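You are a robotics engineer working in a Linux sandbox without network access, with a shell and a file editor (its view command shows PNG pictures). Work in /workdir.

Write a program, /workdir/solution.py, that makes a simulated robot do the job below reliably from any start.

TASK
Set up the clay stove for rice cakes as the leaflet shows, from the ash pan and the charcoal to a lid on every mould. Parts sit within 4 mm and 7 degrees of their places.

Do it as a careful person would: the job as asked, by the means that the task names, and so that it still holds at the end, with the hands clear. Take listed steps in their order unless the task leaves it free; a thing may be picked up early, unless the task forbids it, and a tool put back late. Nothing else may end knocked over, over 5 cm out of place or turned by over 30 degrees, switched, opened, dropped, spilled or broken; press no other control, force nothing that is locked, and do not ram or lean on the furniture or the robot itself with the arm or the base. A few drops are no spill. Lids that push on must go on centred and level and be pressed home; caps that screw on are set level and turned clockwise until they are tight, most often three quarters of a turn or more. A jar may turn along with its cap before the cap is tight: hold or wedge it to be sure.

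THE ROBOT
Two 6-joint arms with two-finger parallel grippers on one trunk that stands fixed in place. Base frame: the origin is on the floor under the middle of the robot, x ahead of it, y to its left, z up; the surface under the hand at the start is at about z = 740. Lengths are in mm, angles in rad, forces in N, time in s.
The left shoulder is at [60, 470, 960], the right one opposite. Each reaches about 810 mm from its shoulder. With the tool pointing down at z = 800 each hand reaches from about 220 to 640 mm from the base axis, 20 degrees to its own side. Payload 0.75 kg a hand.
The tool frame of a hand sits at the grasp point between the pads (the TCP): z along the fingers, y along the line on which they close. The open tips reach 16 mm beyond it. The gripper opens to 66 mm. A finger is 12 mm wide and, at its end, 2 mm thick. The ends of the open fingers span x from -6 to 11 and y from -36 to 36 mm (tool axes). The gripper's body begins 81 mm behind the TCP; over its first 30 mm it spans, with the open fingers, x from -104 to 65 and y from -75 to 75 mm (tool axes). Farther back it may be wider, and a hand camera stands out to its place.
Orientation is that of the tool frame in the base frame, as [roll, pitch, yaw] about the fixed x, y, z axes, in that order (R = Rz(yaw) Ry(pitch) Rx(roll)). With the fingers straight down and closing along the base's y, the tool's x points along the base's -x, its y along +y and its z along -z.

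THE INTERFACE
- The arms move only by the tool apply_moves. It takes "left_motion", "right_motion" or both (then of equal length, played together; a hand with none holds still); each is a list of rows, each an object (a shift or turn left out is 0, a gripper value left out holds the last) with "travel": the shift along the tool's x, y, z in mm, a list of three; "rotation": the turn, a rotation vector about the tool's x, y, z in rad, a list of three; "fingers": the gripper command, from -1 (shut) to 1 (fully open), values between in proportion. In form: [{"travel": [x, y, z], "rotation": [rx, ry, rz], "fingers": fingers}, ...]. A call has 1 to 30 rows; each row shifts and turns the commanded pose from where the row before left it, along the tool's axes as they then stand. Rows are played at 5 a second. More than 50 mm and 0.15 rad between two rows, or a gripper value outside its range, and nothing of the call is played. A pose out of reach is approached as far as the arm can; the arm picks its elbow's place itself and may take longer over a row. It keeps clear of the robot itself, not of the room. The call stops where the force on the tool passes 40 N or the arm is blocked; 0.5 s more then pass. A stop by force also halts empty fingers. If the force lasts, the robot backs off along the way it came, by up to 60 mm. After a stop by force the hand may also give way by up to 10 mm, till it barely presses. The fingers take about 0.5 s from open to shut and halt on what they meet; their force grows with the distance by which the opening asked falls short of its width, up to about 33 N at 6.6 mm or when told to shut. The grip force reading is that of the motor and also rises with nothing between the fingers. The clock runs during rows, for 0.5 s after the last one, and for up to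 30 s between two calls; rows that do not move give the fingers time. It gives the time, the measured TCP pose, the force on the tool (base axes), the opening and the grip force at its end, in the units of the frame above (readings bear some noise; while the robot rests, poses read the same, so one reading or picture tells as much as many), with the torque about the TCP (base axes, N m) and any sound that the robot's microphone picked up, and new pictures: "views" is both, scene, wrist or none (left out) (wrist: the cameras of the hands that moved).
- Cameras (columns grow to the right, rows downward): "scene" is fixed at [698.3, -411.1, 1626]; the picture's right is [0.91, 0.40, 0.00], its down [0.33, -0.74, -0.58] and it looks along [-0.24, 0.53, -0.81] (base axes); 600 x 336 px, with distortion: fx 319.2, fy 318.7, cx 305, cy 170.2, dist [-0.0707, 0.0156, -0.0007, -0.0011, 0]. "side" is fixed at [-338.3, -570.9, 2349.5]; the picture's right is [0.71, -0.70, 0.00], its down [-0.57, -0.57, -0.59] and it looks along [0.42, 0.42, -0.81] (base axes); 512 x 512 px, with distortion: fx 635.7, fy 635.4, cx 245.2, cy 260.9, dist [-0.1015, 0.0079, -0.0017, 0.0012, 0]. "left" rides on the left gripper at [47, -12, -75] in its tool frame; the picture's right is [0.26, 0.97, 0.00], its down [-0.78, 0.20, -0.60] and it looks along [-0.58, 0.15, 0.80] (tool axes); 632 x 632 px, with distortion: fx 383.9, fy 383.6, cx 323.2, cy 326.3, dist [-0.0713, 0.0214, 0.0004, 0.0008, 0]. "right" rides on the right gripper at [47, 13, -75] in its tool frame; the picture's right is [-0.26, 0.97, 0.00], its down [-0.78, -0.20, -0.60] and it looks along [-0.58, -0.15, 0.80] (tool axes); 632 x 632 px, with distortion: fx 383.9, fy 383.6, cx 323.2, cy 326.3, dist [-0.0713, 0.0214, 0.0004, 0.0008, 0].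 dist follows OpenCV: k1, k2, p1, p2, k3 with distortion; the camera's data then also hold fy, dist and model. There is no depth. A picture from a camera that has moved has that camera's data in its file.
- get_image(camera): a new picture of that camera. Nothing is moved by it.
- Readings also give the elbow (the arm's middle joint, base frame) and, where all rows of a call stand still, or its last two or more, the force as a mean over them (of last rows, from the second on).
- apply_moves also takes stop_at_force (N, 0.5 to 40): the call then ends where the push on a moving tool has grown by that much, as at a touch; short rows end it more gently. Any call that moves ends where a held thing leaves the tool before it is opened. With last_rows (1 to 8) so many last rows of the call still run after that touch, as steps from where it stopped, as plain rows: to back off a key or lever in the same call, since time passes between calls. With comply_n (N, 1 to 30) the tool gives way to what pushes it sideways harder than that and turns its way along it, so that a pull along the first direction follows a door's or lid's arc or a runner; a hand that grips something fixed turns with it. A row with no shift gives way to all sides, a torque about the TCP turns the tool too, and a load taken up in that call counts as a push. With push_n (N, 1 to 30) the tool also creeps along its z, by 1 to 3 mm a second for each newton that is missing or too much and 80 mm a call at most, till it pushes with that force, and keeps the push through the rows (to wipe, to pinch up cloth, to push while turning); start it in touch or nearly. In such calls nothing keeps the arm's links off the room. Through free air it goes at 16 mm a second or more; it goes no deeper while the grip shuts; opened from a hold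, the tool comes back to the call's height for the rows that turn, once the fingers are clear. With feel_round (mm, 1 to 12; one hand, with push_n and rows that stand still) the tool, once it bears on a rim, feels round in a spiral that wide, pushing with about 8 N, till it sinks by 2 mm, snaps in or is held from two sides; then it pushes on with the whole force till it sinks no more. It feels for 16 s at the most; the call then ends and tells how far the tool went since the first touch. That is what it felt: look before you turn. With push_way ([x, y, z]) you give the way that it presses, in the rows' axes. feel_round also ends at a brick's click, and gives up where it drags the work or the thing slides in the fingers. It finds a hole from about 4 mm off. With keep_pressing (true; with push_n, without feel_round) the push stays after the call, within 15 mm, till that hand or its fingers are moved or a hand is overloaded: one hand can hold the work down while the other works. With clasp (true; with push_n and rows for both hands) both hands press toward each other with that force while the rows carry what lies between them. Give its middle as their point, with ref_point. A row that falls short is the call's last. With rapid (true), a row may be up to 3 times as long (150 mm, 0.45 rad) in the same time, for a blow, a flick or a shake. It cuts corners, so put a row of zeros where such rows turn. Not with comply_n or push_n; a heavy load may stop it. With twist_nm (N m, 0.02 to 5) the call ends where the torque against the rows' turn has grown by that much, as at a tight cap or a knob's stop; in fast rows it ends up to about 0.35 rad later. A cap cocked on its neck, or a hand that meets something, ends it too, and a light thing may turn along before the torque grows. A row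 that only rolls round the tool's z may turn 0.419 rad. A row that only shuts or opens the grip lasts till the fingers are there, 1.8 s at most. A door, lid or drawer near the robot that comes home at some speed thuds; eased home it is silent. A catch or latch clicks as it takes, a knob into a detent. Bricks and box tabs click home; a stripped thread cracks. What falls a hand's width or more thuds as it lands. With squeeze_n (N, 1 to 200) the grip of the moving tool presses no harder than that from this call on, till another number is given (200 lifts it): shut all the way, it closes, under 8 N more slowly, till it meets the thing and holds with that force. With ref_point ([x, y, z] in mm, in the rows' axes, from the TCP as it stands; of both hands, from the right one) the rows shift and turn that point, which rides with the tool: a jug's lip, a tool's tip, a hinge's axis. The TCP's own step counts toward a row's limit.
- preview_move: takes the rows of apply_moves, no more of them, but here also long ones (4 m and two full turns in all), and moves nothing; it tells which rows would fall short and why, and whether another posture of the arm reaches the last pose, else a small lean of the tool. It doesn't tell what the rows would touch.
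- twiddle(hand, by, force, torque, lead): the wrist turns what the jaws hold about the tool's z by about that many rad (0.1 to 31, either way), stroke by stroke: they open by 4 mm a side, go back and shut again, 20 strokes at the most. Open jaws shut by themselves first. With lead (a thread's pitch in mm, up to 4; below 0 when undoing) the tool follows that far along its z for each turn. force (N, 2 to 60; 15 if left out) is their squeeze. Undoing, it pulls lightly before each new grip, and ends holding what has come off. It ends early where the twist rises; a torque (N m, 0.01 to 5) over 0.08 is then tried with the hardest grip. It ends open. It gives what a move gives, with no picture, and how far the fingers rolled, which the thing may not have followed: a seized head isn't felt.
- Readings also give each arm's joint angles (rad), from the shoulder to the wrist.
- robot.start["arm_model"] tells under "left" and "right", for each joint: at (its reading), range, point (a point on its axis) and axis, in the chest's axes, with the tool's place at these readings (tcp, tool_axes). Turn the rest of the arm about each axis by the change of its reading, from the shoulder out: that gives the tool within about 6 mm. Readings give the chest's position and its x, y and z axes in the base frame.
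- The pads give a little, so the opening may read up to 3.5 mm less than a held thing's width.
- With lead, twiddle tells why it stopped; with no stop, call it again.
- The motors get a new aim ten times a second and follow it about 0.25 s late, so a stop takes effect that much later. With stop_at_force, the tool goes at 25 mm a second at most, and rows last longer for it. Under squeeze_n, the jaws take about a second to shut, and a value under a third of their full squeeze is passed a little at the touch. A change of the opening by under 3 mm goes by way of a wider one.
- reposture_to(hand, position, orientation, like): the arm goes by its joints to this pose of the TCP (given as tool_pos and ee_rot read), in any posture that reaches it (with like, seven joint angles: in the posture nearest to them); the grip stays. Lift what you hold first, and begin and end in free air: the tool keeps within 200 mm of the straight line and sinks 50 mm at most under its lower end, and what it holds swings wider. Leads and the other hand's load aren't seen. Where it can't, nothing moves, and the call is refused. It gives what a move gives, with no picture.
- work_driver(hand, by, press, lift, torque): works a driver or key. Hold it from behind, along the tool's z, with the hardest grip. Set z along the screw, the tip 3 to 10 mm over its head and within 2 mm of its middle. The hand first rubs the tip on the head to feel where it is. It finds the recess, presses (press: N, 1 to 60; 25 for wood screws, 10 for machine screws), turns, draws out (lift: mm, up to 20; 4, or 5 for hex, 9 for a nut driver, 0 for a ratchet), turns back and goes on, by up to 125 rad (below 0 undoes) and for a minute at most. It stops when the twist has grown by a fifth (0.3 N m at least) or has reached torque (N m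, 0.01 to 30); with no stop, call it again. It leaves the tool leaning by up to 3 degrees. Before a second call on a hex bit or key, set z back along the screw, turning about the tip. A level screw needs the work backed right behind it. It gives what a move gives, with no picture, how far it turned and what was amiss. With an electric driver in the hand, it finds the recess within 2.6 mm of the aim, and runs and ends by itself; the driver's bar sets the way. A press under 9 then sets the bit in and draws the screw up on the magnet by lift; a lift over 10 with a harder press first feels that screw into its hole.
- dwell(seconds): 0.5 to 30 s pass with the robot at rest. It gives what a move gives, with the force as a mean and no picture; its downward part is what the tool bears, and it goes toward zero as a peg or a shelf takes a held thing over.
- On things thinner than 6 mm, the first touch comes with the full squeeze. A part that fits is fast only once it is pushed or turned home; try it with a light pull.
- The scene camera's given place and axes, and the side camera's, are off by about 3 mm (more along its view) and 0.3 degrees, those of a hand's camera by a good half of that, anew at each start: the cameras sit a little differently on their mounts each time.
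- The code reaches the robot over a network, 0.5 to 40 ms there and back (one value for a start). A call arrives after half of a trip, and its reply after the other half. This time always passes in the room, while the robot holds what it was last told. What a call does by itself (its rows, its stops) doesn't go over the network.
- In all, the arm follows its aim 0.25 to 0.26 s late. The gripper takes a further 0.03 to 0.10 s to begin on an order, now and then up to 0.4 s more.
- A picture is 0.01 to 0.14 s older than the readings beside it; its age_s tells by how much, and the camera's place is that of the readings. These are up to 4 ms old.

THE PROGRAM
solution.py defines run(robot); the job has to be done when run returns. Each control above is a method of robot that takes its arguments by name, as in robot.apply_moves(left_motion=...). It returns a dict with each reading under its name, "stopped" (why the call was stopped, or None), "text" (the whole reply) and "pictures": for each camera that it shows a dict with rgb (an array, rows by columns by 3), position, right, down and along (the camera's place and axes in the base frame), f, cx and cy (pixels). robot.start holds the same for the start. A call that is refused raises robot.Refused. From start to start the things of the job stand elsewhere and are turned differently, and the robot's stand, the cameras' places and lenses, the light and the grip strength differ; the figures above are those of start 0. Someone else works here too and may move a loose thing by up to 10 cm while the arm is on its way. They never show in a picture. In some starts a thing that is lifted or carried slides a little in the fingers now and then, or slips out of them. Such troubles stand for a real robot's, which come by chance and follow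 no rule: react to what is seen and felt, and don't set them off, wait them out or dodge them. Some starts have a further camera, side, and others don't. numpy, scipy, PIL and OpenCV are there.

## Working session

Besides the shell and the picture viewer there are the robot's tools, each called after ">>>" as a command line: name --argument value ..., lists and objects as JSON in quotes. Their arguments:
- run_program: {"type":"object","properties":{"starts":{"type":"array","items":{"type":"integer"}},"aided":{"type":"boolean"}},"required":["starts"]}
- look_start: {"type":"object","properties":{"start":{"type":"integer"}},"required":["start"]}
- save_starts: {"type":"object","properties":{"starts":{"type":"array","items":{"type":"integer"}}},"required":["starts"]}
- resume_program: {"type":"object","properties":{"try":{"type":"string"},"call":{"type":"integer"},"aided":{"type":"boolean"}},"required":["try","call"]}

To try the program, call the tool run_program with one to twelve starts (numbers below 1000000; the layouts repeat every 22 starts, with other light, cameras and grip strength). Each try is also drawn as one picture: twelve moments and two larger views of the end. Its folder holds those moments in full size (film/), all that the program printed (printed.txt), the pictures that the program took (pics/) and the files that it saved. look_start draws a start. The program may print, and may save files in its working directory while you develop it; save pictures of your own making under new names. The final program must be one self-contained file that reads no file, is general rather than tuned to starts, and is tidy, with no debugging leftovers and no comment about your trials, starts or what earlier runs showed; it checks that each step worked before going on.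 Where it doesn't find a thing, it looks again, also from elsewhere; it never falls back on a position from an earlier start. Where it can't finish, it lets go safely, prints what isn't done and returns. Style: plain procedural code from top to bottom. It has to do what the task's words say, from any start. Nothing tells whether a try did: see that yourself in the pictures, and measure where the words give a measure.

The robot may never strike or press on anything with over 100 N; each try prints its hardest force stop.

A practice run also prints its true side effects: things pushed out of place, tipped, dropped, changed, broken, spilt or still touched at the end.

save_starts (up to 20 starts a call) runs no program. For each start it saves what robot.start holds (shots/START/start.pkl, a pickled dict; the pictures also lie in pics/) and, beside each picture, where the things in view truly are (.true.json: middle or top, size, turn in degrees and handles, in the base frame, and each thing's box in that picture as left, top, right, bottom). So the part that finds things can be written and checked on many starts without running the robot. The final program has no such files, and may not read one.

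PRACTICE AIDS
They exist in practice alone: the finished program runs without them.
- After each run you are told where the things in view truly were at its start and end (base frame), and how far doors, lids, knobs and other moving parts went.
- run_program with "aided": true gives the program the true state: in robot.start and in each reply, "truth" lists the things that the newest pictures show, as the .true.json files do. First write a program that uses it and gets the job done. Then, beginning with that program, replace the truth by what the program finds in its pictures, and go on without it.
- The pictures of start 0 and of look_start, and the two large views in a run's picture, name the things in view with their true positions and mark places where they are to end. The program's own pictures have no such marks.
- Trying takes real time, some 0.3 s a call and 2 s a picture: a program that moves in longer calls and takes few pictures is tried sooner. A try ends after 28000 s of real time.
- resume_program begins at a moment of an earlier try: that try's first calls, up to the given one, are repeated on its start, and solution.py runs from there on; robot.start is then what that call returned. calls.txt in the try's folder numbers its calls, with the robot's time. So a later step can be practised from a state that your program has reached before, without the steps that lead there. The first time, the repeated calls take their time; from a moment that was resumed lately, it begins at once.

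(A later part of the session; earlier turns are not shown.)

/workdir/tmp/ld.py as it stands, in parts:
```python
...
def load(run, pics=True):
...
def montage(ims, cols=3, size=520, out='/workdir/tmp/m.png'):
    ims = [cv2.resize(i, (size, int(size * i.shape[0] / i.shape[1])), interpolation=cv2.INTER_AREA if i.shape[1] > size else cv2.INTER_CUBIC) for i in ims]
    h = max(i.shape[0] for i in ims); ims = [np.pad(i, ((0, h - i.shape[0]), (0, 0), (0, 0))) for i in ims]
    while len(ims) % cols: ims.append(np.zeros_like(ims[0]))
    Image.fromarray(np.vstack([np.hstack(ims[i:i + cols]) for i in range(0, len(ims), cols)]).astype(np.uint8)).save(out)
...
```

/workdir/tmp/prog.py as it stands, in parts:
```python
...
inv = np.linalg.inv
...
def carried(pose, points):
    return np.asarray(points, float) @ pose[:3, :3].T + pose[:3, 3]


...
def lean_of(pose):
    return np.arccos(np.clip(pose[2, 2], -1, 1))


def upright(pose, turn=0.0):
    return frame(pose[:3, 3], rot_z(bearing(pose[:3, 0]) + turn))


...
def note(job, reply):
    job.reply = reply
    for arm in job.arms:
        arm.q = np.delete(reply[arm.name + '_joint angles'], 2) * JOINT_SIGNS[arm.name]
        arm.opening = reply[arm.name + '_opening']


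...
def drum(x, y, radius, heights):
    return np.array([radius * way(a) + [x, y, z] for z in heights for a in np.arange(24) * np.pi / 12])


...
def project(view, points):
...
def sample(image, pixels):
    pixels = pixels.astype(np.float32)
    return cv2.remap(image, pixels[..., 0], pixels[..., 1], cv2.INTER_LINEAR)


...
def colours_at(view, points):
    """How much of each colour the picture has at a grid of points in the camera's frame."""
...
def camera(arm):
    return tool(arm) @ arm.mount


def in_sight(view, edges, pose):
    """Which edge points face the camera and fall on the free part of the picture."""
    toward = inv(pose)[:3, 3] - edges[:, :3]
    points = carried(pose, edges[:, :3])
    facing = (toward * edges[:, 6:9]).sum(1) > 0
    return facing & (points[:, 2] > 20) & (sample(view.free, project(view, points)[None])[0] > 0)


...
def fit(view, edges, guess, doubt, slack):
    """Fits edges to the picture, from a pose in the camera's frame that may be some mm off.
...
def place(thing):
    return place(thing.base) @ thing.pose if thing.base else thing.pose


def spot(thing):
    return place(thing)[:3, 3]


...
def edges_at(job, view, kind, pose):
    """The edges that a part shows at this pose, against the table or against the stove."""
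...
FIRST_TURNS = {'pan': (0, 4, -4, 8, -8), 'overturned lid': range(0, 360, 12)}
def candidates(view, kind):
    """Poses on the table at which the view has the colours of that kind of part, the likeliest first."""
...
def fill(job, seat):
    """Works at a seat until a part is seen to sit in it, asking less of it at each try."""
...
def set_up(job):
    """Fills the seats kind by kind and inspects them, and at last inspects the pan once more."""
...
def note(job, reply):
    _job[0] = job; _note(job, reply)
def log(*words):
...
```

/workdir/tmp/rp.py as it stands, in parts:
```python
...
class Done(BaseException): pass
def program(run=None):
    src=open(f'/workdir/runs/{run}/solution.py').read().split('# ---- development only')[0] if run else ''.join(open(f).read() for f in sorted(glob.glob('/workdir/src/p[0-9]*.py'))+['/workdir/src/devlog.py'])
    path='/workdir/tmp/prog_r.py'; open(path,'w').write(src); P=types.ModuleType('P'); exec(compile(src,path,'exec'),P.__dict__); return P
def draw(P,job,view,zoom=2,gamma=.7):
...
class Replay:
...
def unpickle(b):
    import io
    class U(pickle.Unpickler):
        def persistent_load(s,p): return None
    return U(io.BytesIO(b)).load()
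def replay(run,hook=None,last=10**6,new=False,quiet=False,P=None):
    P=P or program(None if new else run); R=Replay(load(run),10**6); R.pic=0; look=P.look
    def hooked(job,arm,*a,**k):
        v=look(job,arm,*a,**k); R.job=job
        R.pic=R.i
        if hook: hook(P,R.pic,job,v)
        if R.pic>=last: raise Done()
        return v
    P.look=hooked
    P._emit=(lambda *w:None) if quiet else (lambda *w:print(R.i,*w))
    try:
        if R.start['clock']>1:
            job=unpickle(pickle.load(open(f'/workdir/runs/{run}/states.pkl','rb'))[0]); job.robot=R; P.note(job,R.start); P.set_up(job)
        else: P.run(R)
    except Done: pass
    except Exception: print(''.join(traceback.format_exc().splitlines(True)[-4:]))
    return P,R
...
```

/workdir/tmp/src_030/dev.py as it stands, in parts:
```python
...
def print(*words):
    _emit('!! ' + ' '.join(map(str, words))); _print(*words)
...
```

>>> run_program --starts '[150,151,152,149]' --aided true

```text
start 150: the program ran to its end; ended at 1137 s after 651 calls; force stops 0; side effects: none; picture: runs/033_start150/film.png
truly, at the start (base frame, mm): clay stove middle [554.0, 141.0, 800.0], turned -90.0 degrees; ash pan middle [315.0, 418.0, 756.0], turned -4.0 degrees; charcoal basket middle [383.0, 660.0, 768.0], turned -154.0 degrees; mould plate middle [532.0, 449.0, 745.0], turned 176.0 degrees; clay mould middle [306.0, 145.0, 751.0], turned 28.0 degrees; mould lid middle [301.0, -47.0, 757.0], turned -27.0 degrees; clay mould middle [305.0, -351.0, 751.0], turned 18.0 degrees; mould lid middle [435.0, -55.0, 757.0], turned -25.0 degrees; clay mould middle [391.0, -204.0, 751.0], turned 96.0 degrees; mould lid middle [302.0, -180.0, 757.0], turned -116.0 degrees; clay mould middle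 [570.0, -119.0, 751.0], turned 158.0 degrees; mould lid middle [677.0, -138.0, 757.0], turned -141.0 degrees; clay mould middle [484.0, -178.0, 751.0], turned -104.0 degrees; mould lid middle [578.0, -33.0, 757.0], turned -85.0 degrees; clay mould middle [612.0, -288.0, 751.0], turned 10.0 degrees; mould lid middle [587.0, -206.0, 757.0], turned -90.0 degrees
truly, at the end (base frame, mm): clay stove middle [554.0, 141.0, 800.0], turned -90.0 degrees; ash pan middle [479.0, 140.0, 764.0], turned -90.0 degrees; charcoal basket middle [555.0, 142.0, 812.0], turned 146.0 degrees; mould plate middle [554.0, 142.0, 857.0], turned 90.0 degrees; clay mould middle [554.0, 142.0, 861.0], turned 14.0 degrees; mould lid middle [519.0, 82.0, 884.0], turned -149.0 degrees; clay mould middle [520.0, 82.0, 861.0], turned 29.0 degrees; mould lid middle [588.0, 82.0, 884.0], turned -9.0 degrees; clay mould middle [519.0, 200.0, 861.0], turned -130.0 degrees; mould lid middle [623.0, 141.0, 884.0], turned -75.0 degrees; clay mould middle [624.0, 141.0, 861.0], turned -123.0 degrees; mould lid middle [487.0, 142.0, 884.0], turned -47.0 degrees; clay mould middle [589.0, 83.0, 861.0], turned -58.0 degrees; mould lid middle [590.0, 200.0, 884.0], turned 24.0 degrees; clay mould middle [589.0, 200.0, 861.0], turned 130.0 degrees; mould lid middle [520.0, 200.0, 884.0], turned -44.0 degrees
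The stove is set up.
clock 1136.6 calls 652

start 151: the program ran to its end; ended at 367 s after 158 calls; force stops 0; side effects: none; picture: runs/033_start151/film.png
truly, at the start (base frame, mm): clay stove middle [495.0, 219.0, 800.0], turned -94.0 degrees; ash pan middle [317.0, 455.0, 756.0], turned 9.0 degrees; charcoal basket middle [288.0, 648.0, 768.0], turned 119.0 degrees; mould plate middle [504.0, 542.0, 745.0], turned -91.0 degrees; clay mould middle [295.0, 199.0, 751.0], turned -32.0 degrees; mould lid middle [450.0, -161.0, 757.0], turned -78.0 degrees; clay mould middle [298.0, -267.0, 751.0], turned -4.0 degrees; mould lid middle [370.0, 32.0, 757.0], turned -91.0 degrees; clay mould middle [373.0, -49.0, 751.0], turned -94.0 degrees; mould lid middle [348.0, -169.0, 757.0], turned -80.0 degrees; clay mould middle [279.0, 84.0, 751.0], turned 115.0 degrees; mould lid middle [457.0, 5.0, 757.0], turned -103.0 degrees; clay mould middle [260.0, -139.0, 751.0], turned -30.0 degrees; mould lid middle [561.0, 24.0, 757.0], turned -60.0 degrees; clay mould middle [602.0, -94.0, 751.0], turned 163.0 degrees; mould lid middle [616.0, -290.0, 757.0], turned 164.0 degrees
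truly, at the end (base frame, mm): clay stove middle [518.0, 261.0, 800.0], turned -154.0 degrees; ash pan middle [486.0, 329.0, 764.0], turned -154.0 degrees; charcoal basket middle [343.0, 610.0, 776.0], turned 108.0 degrees; mould plate middle [482.0, 637.0, 745.0], turned -91.0 degrees; clay mould middle [295.0, 199.0, 751.0], turned -32.0 degrees; mould lid middle [450.0, -161.0, 757.0], turned -78.0 degrees; clay mould middle [298.0, -267.0, 751.0], turned -4.0 degrees; mould lid middle [370.0, 32.0, 757.0], turned -91.0 degrees; clay mould middle [373.0, -49.0, 751.0], turned -94.0 degrees; mould lid middle [348.0, -169.0, 757.0], turned -80.0 degrees; clay mould middle [279.0, 84.0, 751.0], turned 115.0 degrees; mould lid middle [457.0, 5.0, 757.0], turned -103.0 degrees; clay mould middle [260.0, -139.0, 751.0], turned -30.0 degrees; mould lid middle [561.0, 24.0, 757.0], turned -60.0 degrees; clay mould middle [602.0, -94.0, 751.0], turned 163.0 degrees; mould lid middle [616.0, -290.0, 757.0], turned 164.0 degrees
the left arm was stopped: stopped in row 12 (left hand): the held thing left the tool; the commanded pose is now the measured one
the basket is not where it was seen
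the basket is not where it was seen
the basket is not where it was seen
the basket is not where it was seen
the basket is not where it was seen
the basket is not where it was seen
the basket is not where it was seen
the basket is not where it was seen
the basket is not where it was seen
Not done: 1 plate, 1 basket, 7 mould, 7 lid
clock 366.6 calls 159

start 152: the program ran to its end; ended at 1003 s after 592 calls; force stops 0; side effects: none; picture: runs/033_start152/film.png
truly, at the start (base frame, mm): clay stove middle [474.0, 229.0, 800.0], turned -86.0 degrees; ash pan middle [259.0, 434.0, 756.0], turned -19.0 degrees; charcoal basket middle [279.0, 622.0, 768.0], turned 117.0 degrees; mould plate middle [490.0, 546.0, 745.0], turned -92.0 degrees; clay mould middle [263.0, 263.0, 751.0], turned -30.0 degrees; mould lid middle [479.0, -288.0, 757.0], turned -52.0 degrees; clay mould middle [284.0, -127.0, 751.0], turned 67.0 degrees; mould lid middle [453.0, 35.0, 757.0], turned -74.0 degrees; clay mould middle [485.0, -119.0, 751.0], turned 13.0 degrees; mould lid middle [262.0, -233.0, 757.0], turned -60.0 degrees; clay mould middle [277.0, 119.0, 751.0], turned -8.0 degrees; mould lid middle [369.0, 9.0, 757.0], turned -82.0 degrees; clay mould middle [632.0, -183.0, 751.0], turned -127.0 degrees; mould lid middle [388.0, -149.0, 757.0], turned 142.0 degrees; clay mould middle [560.0, 20.0, 751.0], turned 65.0 degrees; mould lid middle [674.0, 77.0, 757.0], turned -103.0 degrees
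truly, at the end (base frame, mm): clay stove middle [468.0, 268.0, 800.0], turned -150.0 degrees; ash pan middle [433.0, 334.0, 764.0], turned -150.0 degrees; charcoal basket middle [468.0, 269.0, 812.0], turned 56.0 degrees; mould plate middle [468.0, 267.0, 857.0], turned -151.0 degrees; clay mould middle [469.0, 267.0, 861.0], turned 89.0 degrees; mould lid middle [502.0, 210.0, 884.0], turned 8.0 degrees; clay mould middle [503.0, 327.0, 861.0], turned 158.0 degrees; mould lid middle [435.0, 328.0, 884.0], turned -44.0 degrees; clay mould middle [400.0, 268.0, 861.0], turned 103.0 degrees; mould lid middle [433.0, 209.0, 884.0], turned -15.0 degrees; clay mould middle [502.0, 209.0, 861.0], turned 136.0 degrees; mould lid middle [503.0, 326.0, 884.0], turned -38.0 degrees; clay mould middle [433.0, 209.0, 861.0], turned -113.0 degrees; mould lid middle [536.0, 267.0, 884.0], turned -87.0 degrees; clay mould middle [436.0, 327.0, 861.0], turned 95.0 degrees; mould lid middle [400.0, 269.0, 884.0], turned -161.0 degrees
the lid is not where it was seen
the lid is not where it was seen
The stove is set up.
clock 1003.1 calls 593

start 149: the program ran to its end; ended at 837 s after 436 calls; force stops 0; side effects: none; picture: runs/033_start149/film.png
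truly, at the start (base frame, mm): clay stove middle [481.0, 348.0, 800.0], turned -88.0 degrees; ash pan middle [272.0, 505.0, 756.0], turned -12.0 degrees; charcoal basket middle [298.0, 726.0, 768.0], turned -6.0 degrees; mould plate middle [496.0, 688.0, 745.0], turned 89.0 degrees; clay mould middle [284.0, 253.0, 751.0], turned 119.0 degrees; mould lid middle [264.0, -22.0, 757.0], turned -76.0 degrees; clay mould middle [580.0, 110.0, 751.0], turned 91.0 degrees; mould lid middle [268.0, -134.0, 757.0], turned 179.0 degrees; clay mould middle [357.0, 32.0, 751.0], turned -90.0 degrees; mould lid middle [249.0, 138.0, 757.0], turned -24.0 degrees; clay mould middle [498.0, 126.0, 751.0], turned -100.0 degrees; mould lid middle [381.0, -159.0, 757.0], turned -5.0 degrees; clay mould middle [612.0, -116.0, 751.0], turned 83.0 degrees; mould lid middle [345.0, 142.0, 757.0], turned 132.0 degrees; clay mould middle [514.0, -12.0, 751.0], turned -127.0 degrees; mould lid middle [729.0, 241.0, 757.0], turned 35.0 degrees
truly, at the end (base frame, mm): clay stove middle [489.0, 363.0, 800.0], turned -142.0 degrees; ash pan middle [444.0, 423.0, 764.0], turned -142.0 degrees; charcoal basket middle [490.0, 363.0, 812.0], turned -55.0 degrees; mould plate middle [487.0, 364.0, 857.0], turned 38.0 degrees; clay mould middle [488.0, 364.0, 861.0], turned 157.0 degrees; mould lid middle [447.0, 418.0, 884.0], turned -23.0 degrees; clay mould middle [421.0, 354.0, 861.0], turned 144.0 degrees; mould lid middle [530.0, 310.0, 884.0], turned 10.0 degrees; clay mould middle [513.0, 427.0, 861.0], turned -7.0 degrees; mould lid middle [514.0, 426.0, 884.0], turned 10.0 degrees; clay mould middle [446.0, 417.0, 861.0], turned -77.0 degrees; mould lid middle [421.0, 354.0, 884.0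], turned 54.0 degrees; clay mould middle [556.0, 373.0, 861.0], turned -178.0 degrees; mould lid middle [260.0, 281.0, 757.0], turned -161.0 degrees; clay mould middle [462.0, 300.0, 861.0], turned -134.0 degrees; mould lid middle [462.0, 301.0, 884.0], turned 45.0 degrees
the overturned lid is not where it was seen
no arm can bring the overturned lid to its place
no arm can bring the overturned lid to its place
no arm can bring the overturned lid to its place
no arm can bring the overturned lid to its place
no arm can bring the overturned lid to its place
no arm can bring the overturned lid to its place
no arm can bring the overturned lid to its place
no arm can bring the overturned lid to its place
no arm can bring the overturned lid to its place
Not done: 1 lid
clock 836.7 calls 437
```

```bash
cd /workdir && python tmp/chk.py 033; cut -c1-200 runs/033_start151/dev.txt | tail -42; python - <<'E'
import pickle
L=pickle.load(open('runs/033_start151/log.pkl','rb'))
last=None
for i,(n,kw,r) in enumerate(L):
    for t in r.get('truth') or []:
        if 'basket' in t['name']:
            s=([round(x) for x in t['centre']],t['tilt'],t['yaw'])
            if s!=last: print(i,s); last=s
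E
```

```text
033_start149 L17 836 s pan 1.6/0 basket 1.0/0 plate 2.2/0 mould 1.8/0 lid 177.4/130 dyaw 0 | in 0 | takes 28 | ['389 !! the overturned lid is not where it was seen', '415 !! no arm can bring the overturned lid to its place', '417 !! no arm can bring the overturned lid to its place', '419 !! no arm can bring the overturned lid to its place'] 11
033_start150 L18 1136 s pan 1.2/0 basket 1.4/0 plate 1.0/0 mould 2.2/0 lid 2.1/0 dyaw 0 | in 0 | takes 41 | [] 0
033_start151 L19 366 s pan 1.3/0 basket 390.4/8 plate 377.7/0 mould 505.7/0 lid 494.8/0 dyaw 63 | in 0 | takes 18 | ['78 !! the left arm was stopped: stopped in row 12 (left hand): the hel', '86 !! the basket is not where it was seen', '92 !! the basket is not where it was seen', '99 !! the basket is not where it was seen'] 11
033_start152 L20 1003 s pan 2.7/0 basket 1.0/0 plate 1.0/0 mould 1.9/0 lid 1.6/0 dyaw -1 | in 0 | takes 37 | ['431 !! the lid is not where it was seen', '440 !! the lid is not where it was seen'] 2
106 state [] map []
107   lugs [ 18.4 -22.  -12. ]
107 take L t0 [st91 pa100] basket [338 612 740] S0.50 clock 228
108   lugs [ 19.4 -23.  -12. ]
108 take L t0 [st91 pa100] miss:basket basket [338 612 740] UNSEEN clock 229
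108 !! the basket is not where it was seen
112   lugs [ 20.4 -25.  -13. ]
113   lugs [ 21.4 -26.  -14. ]
113 state [] map []
114   lugs [ 21.4 -26.  -14. ]
114 take L t0 [] miss:basket basket [338 613 740] UNSEEN clock 242
114 !! the basket is not where it was seen
118   lugs [ 22.4 -28.  -15. ]
119   lugs [ 23.4 -29.  -16. ]
120   lugs [ 23.4 -29.  -16. ]
121   lugs [ 24.4 -30.  -17. ]
121 state [] map []
122   lugs [ 24.4 -30.  -17. ]
122 take L t0 [st92 pa100] miss:basket basket [338 614 740] UNSEEN clock 265
122 !! the basket is not where it was seen
126   lugs [ 25.3 -32.  -18. ]
127   lugs [ 26.3 -33.  -19. ]
127 state [] map []
128   lugs [ 26.3 -34.  -19. ]
128 take L t0 [] miss:basket basket [337 614 740] UNSEEN clock 279
128 !! the basket is not where it was seen
132   lugs [ 27.3 -36.  -20. ]
133   lugs [ 28.3 -37.  -21. ]
134   lugs [ 28.3 -38.  -22. ]
135   lugs [ 29.3 -39.  -23. ]
136   lugs [ 29.3 -39.  -23. ]
146   lugs [ 31.3 -41.  -24. ]
146 state [] map []
147   lugs [ 31.3 -41.  -24. ]
147 take L t0 [st89] miss:basket basket [337 614 740] UNSEEN clock 341
147 !! the basket is not where it was seen
151   lugs [ 32.3 -43.  -25. ]
152   lugs [ 33.3 -44.  -26. ]
152 state [] map []
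153 take L t1 [] miss:basket basket [337 614 740] UNSEEN clock 356
153 !! the basket is not where it was seen
158 !! Not done: 1 plate, 1 basket, 7 mould, 7 lid
0 ([288, 648, 768], 0, 119.0)
77 ([289, 649, 803], 0, 119.0)
78 ([343, 610, 776], 8, 108.0)
```

View /workdir/runs/033_start151/film.png

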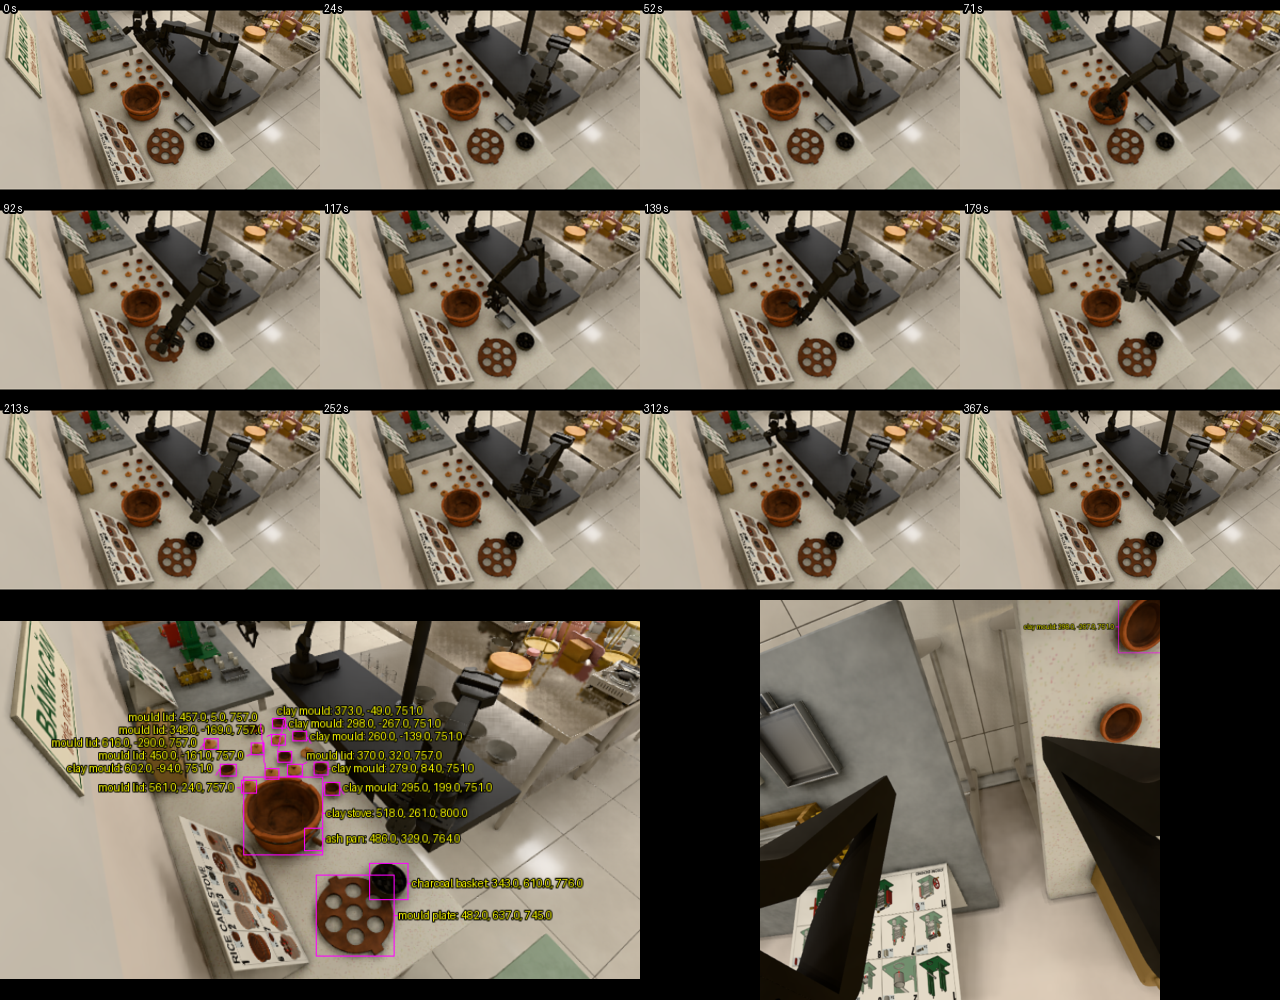

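```bash
cd /workdir && cat tmp/slips.py; cat tmp/exp_mode_drops.py; grep -l "left the tool\|slipped" runs/0[12-3]*/printed.txt | wc -l; ls -d runs/0[123]* | wc -l
```

```text
# where slipped things were before and after
import sys,glob,pickle,re,numpy as np
for d in sorted(sum((glob.glob(f'/workdir/runs/{a}*') for a in sys.argv[1:]),[])):
    try: txt=open(d+'/dev.txt').read().split('\n')
    except Exception: continue
    hits=[int(l.split()[0]) for l in txt if 'left the tool' in l or 'slipped' in l]
    if not hits: continue
    L=pickle.load(open(d+'/log.pkl','rb'))
    for c in hits:
        def state(i):
            return L[i][2].get('truth') or []
        a,b=state(c-1),state(min(c+3,len(L)-1))
        st=[t for t in b if t['name']=='clay stove']
        mv=[t for t in b if not any(t['name']==u['name'] and np.linalg.norm(np.subtract(t['centre'],u['centre']))<4 for u in a)]
        was=[t for t in a if not any(t['name']==u['name'] and np.linalg.norm(np.subtract(t['centre'],u['centre']))<4 for u in b)]
        h='left' if 'left_motion' in L[c][1] else 'right'
        print(d.split('/')[-1],c,'tool',L[c][2][h+'_tool_pos'],'stove',st and st[0]['centre'],'| was',[(t['name'],t['centre']) for t in was][:3],'| now',[(t['name'],t['centre'],t['tilt']) for t in mv][:3], '|', [l[l.find('!!'):][:40] for l in txt if l][-1])
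exec(open('/workdir/tmp/exp_drop.py').read())
def set_up(job):
    rng = np.random.default_rng(int(abs(job.robot.start['left_tool_pos'][0] * 10 + job.robot.start['right_tool_pos'][1] * 1000)))
    _drop.at = rng.uniform(60, 200)
    if not fill(job, job.seats[2]): return
    job.seats[0].part = job.seats[1].part = Record(covered=True)
    for seat in job.seats[3:]:
        if seat.under and not seat.under.part: continue
        if job.reply['clock'] > 1300: break
        _drop.at = rng.uniform(20, 200) if rng.random() < 0.6 else None
        seat.searches = 1
        if not fill(job, seat): print('GAVE UP', seat.kind, _odd(job))
52
136
```

```bash
cd /workdir && for r in 149 150 152; do grep -n "INJECT\|!!\|overturned\| tip \|state \[(" runs/033_start$r/dev.txt | cut -c1-190 | awk '{k=$0; sub(/^[0-9]+:[0-9]+ /,"",k); if (k!=p) print; p=k}' | head -50; echo; done
```

```text
160:272 INJECTED lid [('lid', [542, 533, 757], 130)]
161:272 state [('lid', [542, 533, 757], 130)] map [('overturned lid', [534, 528, 740])]
169:285 state [('lid', [542, 533, 757], 130)] map [('overturned lid', [533, 529, 740])]
182:315 INJECTED lid [('lid', [446, 166, 757], 130), ('lid', [542, 533, 757], 130)]
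183:315 state [('lid', [446, 166, 757], 130), ('lid', [542, 533, 757], 130)] map [('overturned lid', [533, 529, 740]), ('overturned lid', [449, 167, 740])]
202:355 take L t28 [st83 mo94] overturned lid [533 529 740] S1.00 clock 632
206:364 state [('lid', [446, 166, 757], 130), ('lid', [260, 281, 757], 130)] map [('overturned lid', [449, 167, 740]), ('overturned lid', [260, 285, 740])]
207:365 take L t40 [] overturned lid [450 168 740] S1.00 clock 656
211:371   tip [-0.6 -0.2 -0.2]
212:374 state [('lid', [260, 281, 757], 130)] map [('overturned lid', [260, 285, 740])]
221:389 take L t0 [] miss:overturned lid overturned lid [260 285 740] UNSEEN clock 702
222:389 !! the overturned lid is not where it was seen
223:415 state [('lid', [260, 281, 757], 130)] map [('overturned lid', [748, -183, 740])]
224:415 !! no arm can bring the overturned lid to its place
225:417 state [('lid', [260, 281, 757], 130)] map [('overturned lid', [748, -183, 740])]
226:417 !! no arm can bring the overturned lid to its place
227:419 state [('lid', [260, 281, 757], 130)] map [('overturned lid', [748, -183, 740])]
228:419 !! no arm can bring the overturned lid to its place
229:421 state [('lid', [260, 281, 757], 130)] map [('overturned lid', [748, -183, 740])]
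230:421 !! no arm can bring the overturned lid to its place
231:423 state [('lid', [260, 281, 757], 130)] map [('overturned lid', [748, -183, 740])]
232:423 !! no arm can bring the overturned lid to its place
233:425 state [('lid', [260, 281, 757], 130)] map [('overturned lid', [748, -183, 740])]
234:425 !! no arm can bring the overturned lid to its place
235:427 state [('lid', [260, 281, 757], 130)] map [('overturned lid', [748, -183, 740])]
236:427 !! no arm can bring the overturned lid to its place
237:429 state [('lid', [260, 281, 757], 130)] map [('overturned lid', [748, -183, 740])]
238:429 !! no arm can bring the overturned lid to its place
239:431 state [('lid', [260, 281, 757], 130)] map [('overturned lid', [748, -183, 740])]
240:431 !! no arm can bring the overturned lid to its place
241:436 !! Not done: 1 lid

69:119 INJECTED mould [('mould', [369, 36, 751], 180)]
70:120 state [('mould', [369, 36, 751], 180)] map [('overturned mould', [375, 49, 740])]
87:164 INJECTED mould [('mould', [369, 36, 751], 180)]
88:165 state [('mould', [369, 36, 751], 180)] map [('overturned mould', [375, 49, 740]), ('overturned mould', [317, 95, 740])]
93:177 state [('mould', [369, 36, 751], 180)] map [('overturned mould', [375, 49, 740]), ('overturned mould', [317, 94, 740])]
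105:208 INJECTED mould [('mould', [493, -164, 751], 180), ('mould', [369, 36, 751], 180)]
106:210 state [('mould', [493, -164, 751], 180), ('mould', [369, 36, 751], 180)] map [('overturned mould', [375, 48, 740]), ('overturned mould', [317, 94, 740]), ('overturned mould', [500, -
111:224 state [('mould', [493, -164, 751], 180), ('mould', [369, 36, 751], 180)] map [('overturned mould', [375, 49, 740]), ('overturned mould', [317, 94, 740]), ('overturned mould', [501, -
120:248 state [('mould', [493, -164, 751], 180), ('mould', [369, 36, 751], 180)] map [('overturned mould', [375, 49, 740]), ('overturned mould', [317, 95, 740]), ('overturned mould', [501, -
121:250 take R t8 [st94 pa75 pl100] miss:overturned mould overturned mould [375  49 740] S1.00 clock 463
123:256   hold R t8 [-0.2  0.  -1.4  0.8  2.5 -0. ] S0.87 op 56.0 [st94 pa71] miss:overturned mould
124:257   hold R t11 [-0.6  0.3 -1.5  3.1  3.5  1.2] S0.94 op 56.0 [st95] miss:overturned mould
125:262 state [] map [('overturned mould', [317, 95, 740]), ('overturned mould', [502, -150, 740]), ('overturned mould', [376, -220, 740])]
126:264 take L t0 [] overturned mould [317  95 740] S1.00 clock 494
130:274 state [] map [('overturned mould', [502, -150, 740]), ('overturned mould', [376, -220, 740]), ('overturned mould', [258, 318, 740])]
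131:276 take R t0 [] overturned mould [ 502 -150  740] S1.00 clock 517
135:285 state [] map [('overturned mould', [376, -220, 740]), ('overturned mould', [258, 319, 740]), ('overturned mould', [319, -340, 740])]
136:286 take R t40 [] overturned mould [ 376 -220  740] S0.96 clock 535
140:293   tip [2.5 0.3 0.9]
141:296 state [('mould', [308, -353, 751], 180)] map [('overturned mould', [258, 319, 740]), ('overturned mould', [319, -340, 740])]
157:332 take L t40 [] overturned mould [258 319 740] S0.88 clock 614
161:340   tip [-1.1  0.7  0. ]
162:343 state [('mould', [308, -353, 751], 180)] map [('overturned mould', [319, -340, 740])]
173:369 take R t40 [] overturned mould [ 319 -340  740] S0.88 clock 669
177:378   tip [-1.6 -1.  -0. ]
212:450 INJECTED lid [('lid', [367, 4, 757], 130)]
213:451 state [('lid', [367, 4, 757], 130)] map [('overturned lid', [369, 23, 740])]
247:532 state [('lid', [367, 4, 757], 130)] map [('overturned lid', [370, 23, 740])]
285:616 take R t39 [] overturned lid [370  23 740] S0.97 clock 1075
289:624   tip [2.2 1.4 2.1]
307:651 !! The stove is set up.

106:165 INJECTED mould [('mould', [493, 468, 751], 180)]
107:166 state [('mould', [493, 468, 751], 180)] map [('overturned mould', [492, 464, 740])]
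127:209 INJECTED mould [('mould', [493, 468, 751], 180)]
128:210 state [('mould', [493, 468, 751], 180)] map [('overturned mould', [492, 464, 740]), ('overturned mould', [294, 192, 740])]
158:280 take L t40 [] overturned mould [492 464 740] S0.85 clock 516
162:286   tip [2.9 1.3 3.4]
163:289 state [] map [('overturned mould', [294, 192, 740])]
172:306 take L t40 [] overturned mould [294 192 740] S0.99 clock 563
176:313   tip [-1.7  0.5 -1.2]
225:429 INJECTED lid [('lid', [294, 228, 757], 130)]
226:429 state [('lid', [294, 228, 757], 130)] map []
228:431 !! the lid is not where it was seen
229:439 state [('lid', [294, 228, 757], 130)] map []
231:440 !! the lid is not where it was seen
232:443 state [('lid', [294, 228, 757], 130)] map [('overturned lid', [294, 234, 740])]
276:550 take L t40 [st100] overturned lid [294 234 740] S0.97 clock 938
280:558   tip [-1.3  2.  -2.2]
299:592 !! The stove is set up.
```

```bash
cd /workdir/tmp && sed -n 60,80p rp.py; grep -n "^3[89][0-9] \|^4[01][0-9] " ../runs/033_start149/dev.txt | cut -c1-150 | head -20; cat > t149c.py <<'E'
from rp import *
import sys
run='033_start149'; s0=int(sys.argv[1]); want=[int(a) for a in sys.argv[2:]]
P=program(); L=load(run); S=pickle.load(open(f'/workdir/runs/{run}/states.pkl','rb'))
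s=max(k for k in S if k<=s0); job=unpickle(S[s]); R=Replay(L,10**6); R.i=s; job.robot=R; P.note(job,L[s][2]); ims=[]
look=P.look
def hooked(job,arm,*a,**k):
    v=look(job,arm,*a,**k)
    print(R.i,arm.name,[(t.kind,P.spot(t).round().tolist(),t.misses,t.seen==v.time and round(t.found.support,2)) for t in job.things if not t.base and t.kind!='stove'])
    if R.i in want:
        im=draw(P,job,v); cv2.putText(im,str(R.i),(20,60),0,2,(255,255,0),4); ims.append(im)
    if R.i>=max(want): raise Done()
    return v
P.look=hooked; P._emit=lambda *w:None
try: P.set_up(job)
except Done: pass
from PIL import Image
Image.fromarray(np.hstack([cv2.resize(i,(800,800),interpolation=cv2.INTER_AREA) for i in ims])).save('m.png')
E
python t149c.py 388 389 415
```

```text
            cv2.putText(im,str(i),(20,60),0,2,(255,255,0),4); ims.append(im)
            print(i,'tilt',round(np.arccos(-P.tool(v.arm)[2,2])/P.DEG,1),np.round(P.tool(v.arm)[:3,3]),[(t.kind,round(float(t.found.support),2)) for t in job.things+([v.arm.held] if v.arm.held else []) if t.seen is v or t.seen==getattr(v,"time",-1)])
    replay(sys.argv[1],hook,max(want,default=10**6),'-n' in sys.argv,'-v' not in sys.argv)
    if ims: montage(ims,cols=1 if len(ims)==1 else 2 if len(ims)<=4 else 3,size=1100 if len(ims)==1 else 750 if len(ims)<=4 else 520)
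216:380   hold L t0 [ 0.4  0.1 -0.   0.4 -1.4 -0.2] S0.94 op 16.9 [st100 mo96 li100 li100 li100]
217:381   hold L t1 [ 0.4  0.1  0.2  0.3 -0.8 -0.2] S1.00 op 16.9 [st100 mo94 li100 li100]
218:385   down [-0.3 -0.4  1.4] tips 25.7
219:388   sits lid [-0.3  0.1 -0.1] astray 0.8 lean 0.1 turn 0.0 L t1 [st100 mo91 li100 li100 li100 li100] S1.00
220:388 state [('lid', [260, 281, 757], 130)] map [('overturned lid', [260, 285, 740])]
221:389 take L t0 [] miss:overturned lid overturned lid [260 285 740] UNSEEN clock 702
222:389 !! the overturned lid is not where it was seen
223:415 state [('lid', [260, 281, 757], 130)] map [('overturned lid', [748, -183, 740])]
224:415 !! no arm can bring the overturned lid to its place
225:417 state [('lid', [260, 281, 757], 130)] map [('overturned lid', [748, -183, 740])]
226:417 !! no arm can bring the overturned lid to its place
227:419 state [('lid', [260, 281, 757], 130)] map [('overturned lid', [748, -183, 740])]
228:419 !! no arm can bring the overturned lid to its place
389 left [('overturned lid', [260.0, 285.0, 740.0], 1, False)]Traceback (most recent call last):
  File "/workdir/tmp/t149c.py", line 15, in <module>
    try: P.set_up(job)
         ~~~~~~~~^^^^^
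  File "/workdir/tmp/prog_r.py", line 2176, in set_up
    attempt(job, inspect, kind)
    ~~~~~~~^^^^^^^^^^^^^^^^^^^^
  File "/workdir/tmp/prog_r.py", line 2109, in attempt
    step(job, *details)
    ~~~~^^^^^^^^^^^^^^^
  File "/workdir/tmp/prog_r.py", line 2143, in inspect
    look_for(job, unseen[0], distance)
    ~~~~~~~~^^^^^^^^^^^^^^^^^^^^^^^^^^
  File "/workdir/tmp/prog_r.py", line 1407, in look_for
    look_at(job, carried(place(thing), [0, -50, 20]), 0.8 * distance, headings=headings, tilts=(15, 25, 35))
    ~~~~~~~^^^^^^^^^^^^^^^^^^^^^^^^^^^^^^^^^^^^^^^^^^^^^^^^^^^^^^^^^^^^^^^^^^^^^^^^^^^^^^^^^^^^^^^^^^^^^^^^^
  File "/workdir/tmp/prog_r.py", line 1400, in look_at
    return best and look_from(job, best[2], best[1], seek=True)
                    ~~~~~~~~~^^^^^^^^^^^^^^^^^^^^^^^^^^^^^^^^^^
  File "/workdir/tmp/prog_r.py", line 1393, in look_from
    return look(job, arm, seek)
  File "/workdir/tmp/t149c.py", line 8, in hooked
    v=look(job,arm,*a,**k)
  File "/workdir/tmp/prog_r.py", line 1078, in look
    view = arm.view = take_view(job, arm)
                      ~~~~~~~~~^^^^^^^^^^
  File "/workdir/tmp/prog_r.py", line 543, in take_view
    picture = job.reply['pictures'][arm.name]
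              ~~~~~~~~~~~~~~~~~~~~~^^^^^^^^^^
KeyError: 'left'
```

```bash
cd /workdir/tmp && cat > rs.py <<'E'
# replays from a saved state: rs.py RUN statecall calls... [-n] [-v]
from rp import *
import sys
run=sys.argv[1]; s0=int(sys.argv[2]); want=[int(a) for a in sys.argv[3:] if a.isdigit()]
P=program(None if '-n' in sys.argv else run); L=load(run); S=pickle.load(open(f'/workdir/runs/{run}/states.pkl','rb'))
s=max(k for k in S if k<=s0); job=unpickle(S[s]); R=Replay(L,10**6); R.i=s; job.robot=R; P.note(job,L[s][2]); ims=[]
look=P.look
def hooked(job,arm,*a,**k):
    v=look(job,arm,*a,**k)
    if '-v' in sys.argv or R.i in want: print(R.i,arm.name,[(t.kind,P.spot(t).round().tolist(),round(P.lean_of(P.place(t))/P.DEG),t.misses,t.seen==v.time and round(float(t.found.support),2)) for t in job.things if not t.seated and t.kind!='stove' and (t.misses or t.seen==v.time)])
    if R.i in want:
        im=draw(P,job,v); cv2.putText(im,str(R.i),(20,60),0,2,(255,255,0),4); ims.append(im)
    if R.i>=max(want): raise Done()
    return v
P.look=hooked; P._emit=lambda *w:None
try:
    for seat in job.seats:
        if not seat.part: P.fill(job,seat)
except Done: pass
if ims: montage(ims,cols=1 if len(ims)==1 else 2 if len(ims)<=4 else 3,size=1000 if len(ims)==1 else 700 if len(ims)<=4 else 480)
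E
python rs.py 033_start149 388 389 415 -v 2>&1 | tail -32
```

```text
389 left [('overturned lid', [260.0, 285.0, 740.0], 0, 1, False)]
the overturned lid is not where it was seen
393 left [('overturned lid', [260.0, 285.0, 740.0], 0, 3, False)]
394 left [('overturned lid', [260.0, 285.0, 740.0], 0, 4, False)]
395 left [('overturned lid', [260.0, 285.0, 740.0], 0, 5, False)]
396 left [('overturned lid', [260.0, 285.0, 740.0], 0, 5, False)]
397 left [('overturned lid', [260.0, 285.0, 740.0], 0, 6, False)]
398 left [('overturned lid', [260.0, 285.0, 740.0], 0, 7, False)]
400 right [('overturned lid', [260.0, 285.0, 740.0], 0, 7, False)]
401 right [('overturned lid', [260.0, 285.0, 740.0], 0, 7, False)]
402 right [('overturned lid', [260.0, 285.0, 740.0], 0, 7, False)]
403 right [('overturned lid', [260.0, 285.0, 740.0], 0, 7, False)]
404 right [('overturned lid', [260.0, 285.0, 740.0], 0, 7, False)]
406 left [('overturned lid', [260.0, 285.0, 740.0], 0, 7, False)]
407 left [('overturned lid', [260.0, 285.0, 740.0], 0, 7, False)]
408 left [('overturned lid', [260.0, 285.0, 740.0], 0, 7, False)]
409 left [('overturned lid', [260.0, 285.0, 740.0], 0, 7, False)]
410 left [('overturned lid', [260.0, 285.0, 740.0], 0, 7, False)]
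411 left [('overturned lid', [260.0, 285.0, 740.0], 0, 7, False)]
413 right [('overturned lid', [260.0, 285.0, 740.0], 0, 7, False)]
414 right [('overturned lid', [260.0, 285.0, 740.0], 0, 7, False)]
415 right [('overturned lid', [748.0, -183.0, 740.0], 0, 0, 0.84)]
```

```bash
cd /workdir/tmp && python rs.py 033_start149 388 389 393 397 415 2>&1 | tail -3
```

```text
393 left [('overturned lid', [260.0, 285.0, 740.0], 0, 3, False)]
397 left [('overturned lid', [260.0, 285.0, 740.0], 0, 6, False)]
415 right [('overturned lid', [748.0, -183.0, 740.0], 0, 0, 0.84)]
```

View /workdir/tmp/m.png

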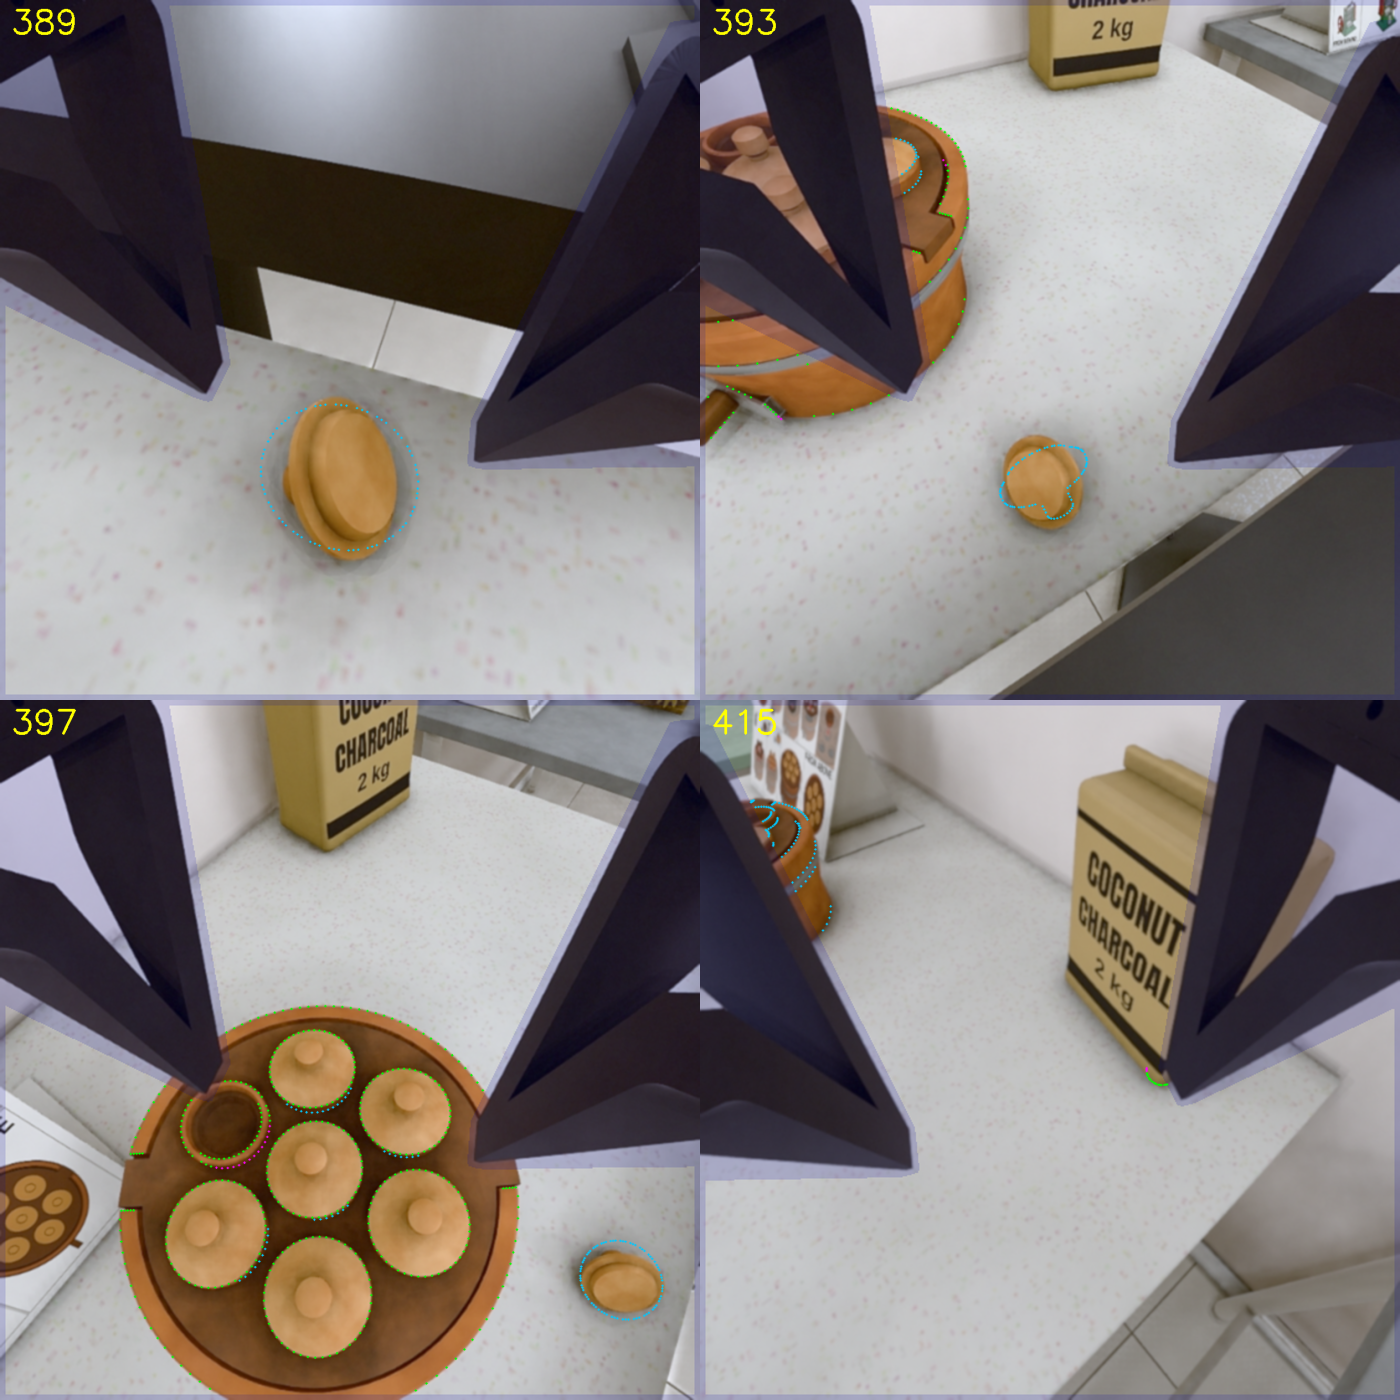

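```bash
cd /workdir/tmp && cat > t149d.py <<'E'
from rp import *
run='033_start149'
P=program(); L=load(run); S=pickle.load(open(f'/workdir/runs/{run}/states.pkl','rb'))
s=388; job=unpickle(S[s]); R=Replay(L,10**6); R.i=s; job.robot=R; P.note(job,L[s][2]); ims=[]
disc=P.discover
def hooked(job,v,kind):
    if kind=='overturned lid':
        c=P.candidates(v,kind); print(R.i,kind,[p[:2,3].round().tolist() for p in c])
        for p in c[:1]:
            eye=P.camera(v.arm); out=[]
            for turn in P.FIRST_TURNS[kind]:
                t=P.upright(p,turn*P.DEG); e=P.edges_at(job,v,kind,t); e=e[P.in_sight(v,e,P.inv(eye)@t)]
                if len(e)>=16:
                    f=P.fit(v,e,P.inv(eye)@t,np.diag([8,8,6,.03,.03,.03])**2,10); out.append((round(float(f.support),2),turn,(eye@f.pose)[:3,3].round().tolist()))
            print('   ',sorted(out)[-3:])
        pts=P.carried(P.inv(P.camera(v.arm)),P.drum(260,281,6,[765]))[None]
        print('   rgb',P.sample(v.rgb,P.project(v,pts)).mean(1).round(),{k:round(float(x.mean()),2) for k,x in P.colours_at(v,pts).items()})
    disc(job,v,kind)
    if R.i>398: raise Done()
P.discover=hooked; P._emit=lambda *w:None
try:
    for seat in job.seats:
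        if not seat.part: P.fill(job,seat)
except Done: pass
E
python t149d.py
```

```text
389 overturned lid [[253.0, 283.0]]
    [(0.93, 144, [259.0, 287.0, 739.0]), (0.98, 276, [257.0, 288.0, 738.0]), (1.0, 288, [255.0, 288.0, 738.0])]
   rgb [[140.  89.  33.]] {'clay': 1.0, 'bright': 0.89, 'tan': 0.87, 'black': 0.0, 'pale': 0.86, 'steel': 0.0, 'free': 1.0}
the overturned lid is not where it was seen
393 overturned lid [[260.0, 286.0], [724.0, -152.0], [740.0, -18.0], [813.0, -31.0], [532.0, 273.0], [730.0, -92.0]]
    [(1.0, 276, [259.0, 289.0, 739.0]), (1.0, 288, [256.0, 288.0, 739.0]), (1.0, 300, [254.0, 288.0, 740.0])]
   rgb [[170. 115.  57.]] {'clay': 1.0, 'bright': 1.0, 'tan': 1.0, 'black': 0.0, 'pale': 1.0, 'steel': 0.0, 'free': 1.0}
394 overturned lid [[260.0, 287.0], [724.0, -148.0], [583.0, 271.0], [746.0, -23.0], [733.0, -94.0], [496.0, 284.0], [810.0, -33.0]]
    [(1.0, 276, [259.0, 289.0, 739.0]), (1.0, 288, [257.0, 288.0, 739.0]), (1.0, 300, [255.0, 287.0, 740.0])]
   rgb [[164. 111.  56.]] {'clay': 1.0, 'bright': 1.0, 'tan': 1.0, 'black': 0.0, 'pale': 1.0, 'steel': 0.0, 'free': 1.0}
395 overturned lid [[260.0, 286.0], [893.0, 379.0], [893.0, 328.0], [695.0, 568.0]]
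    [(1.0, 84, [259.0, 288.0, 739.0]), (1.0, 288, [257.0, 288.0, 738.0]), (1.0, 300, [255.0, 288.0, 739.0])]
   rgb [[164. 109.  50.]] {'clay': 1.0, 'bright': 1.0, 'tan': 1.0, 'black': 0.0, 'pale': 1.0, 'steel': 0.0, 'free': 1.0}
396 overturned lid [[727.0, 772.0], [688.0, 513.0], [746.0, 641.0]]
    [(0.53, 144, [728.0, 759.0, 738.0]), (0.53, 192, [726.0, 771.0, 734.0]), (0.55, 228, [718.0, 777.0, 740.0])]
   rgb [[0. 0. 0.]] {'clay': 0.0, 'bright': 0.0, 'tan': 0.0, 'black': 1.0, 'pale': 0.0, 'steel': 0.0, 'free': 0.0}
397 overturned lid [[256.0, 286.0], [685.0, 520.0], [759.0, -21.0], [493.0, 340.0], [525.0, 344.0], [570.0, 289.0], [464.0, 436.0], [452.0, 408.0], [586.0, 264.0], [551.0, 420.0], [487.0, 251.0], [532.0, 449.0], [429.0, 331.0]]
    [(0.96, 300, [254.0, 287.0, 738.0]), (1.0, 276, [258.0, 288.0, 737.0]), (1.0, 288, [255.0, 287.0, 736.0])]
   rgb [[151.  98.  42.]] {'clay': 1.0, 'bright': 0.98, 'tan': 1.0, 'black': 0.0, 'pale': 0.98, 'steel': 0.0, 'free': 1.0}
398 overturned lid [[256.0, 283.0], [509.0, 360.0], [148.0, 373.0], [602.0, 373.0], [148.0, 229.0], [624.0, 408.0], [157.0, 321.0]]
    [(0.57, 264, [260.0, 292.0, 733.0]), (1.0, 276, [257.0, 292.0, 734.0]), (1.0, 288, [255.0, 291.0, 734.0])]
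   rgb [[111.  69.  23.]] {'clay': 1.0, 'bright': 0.58, 'tan': 0.81, 'black': 0.0, 'pale': 0.91, 'steel': 0.0, 'free': 1.0}
```

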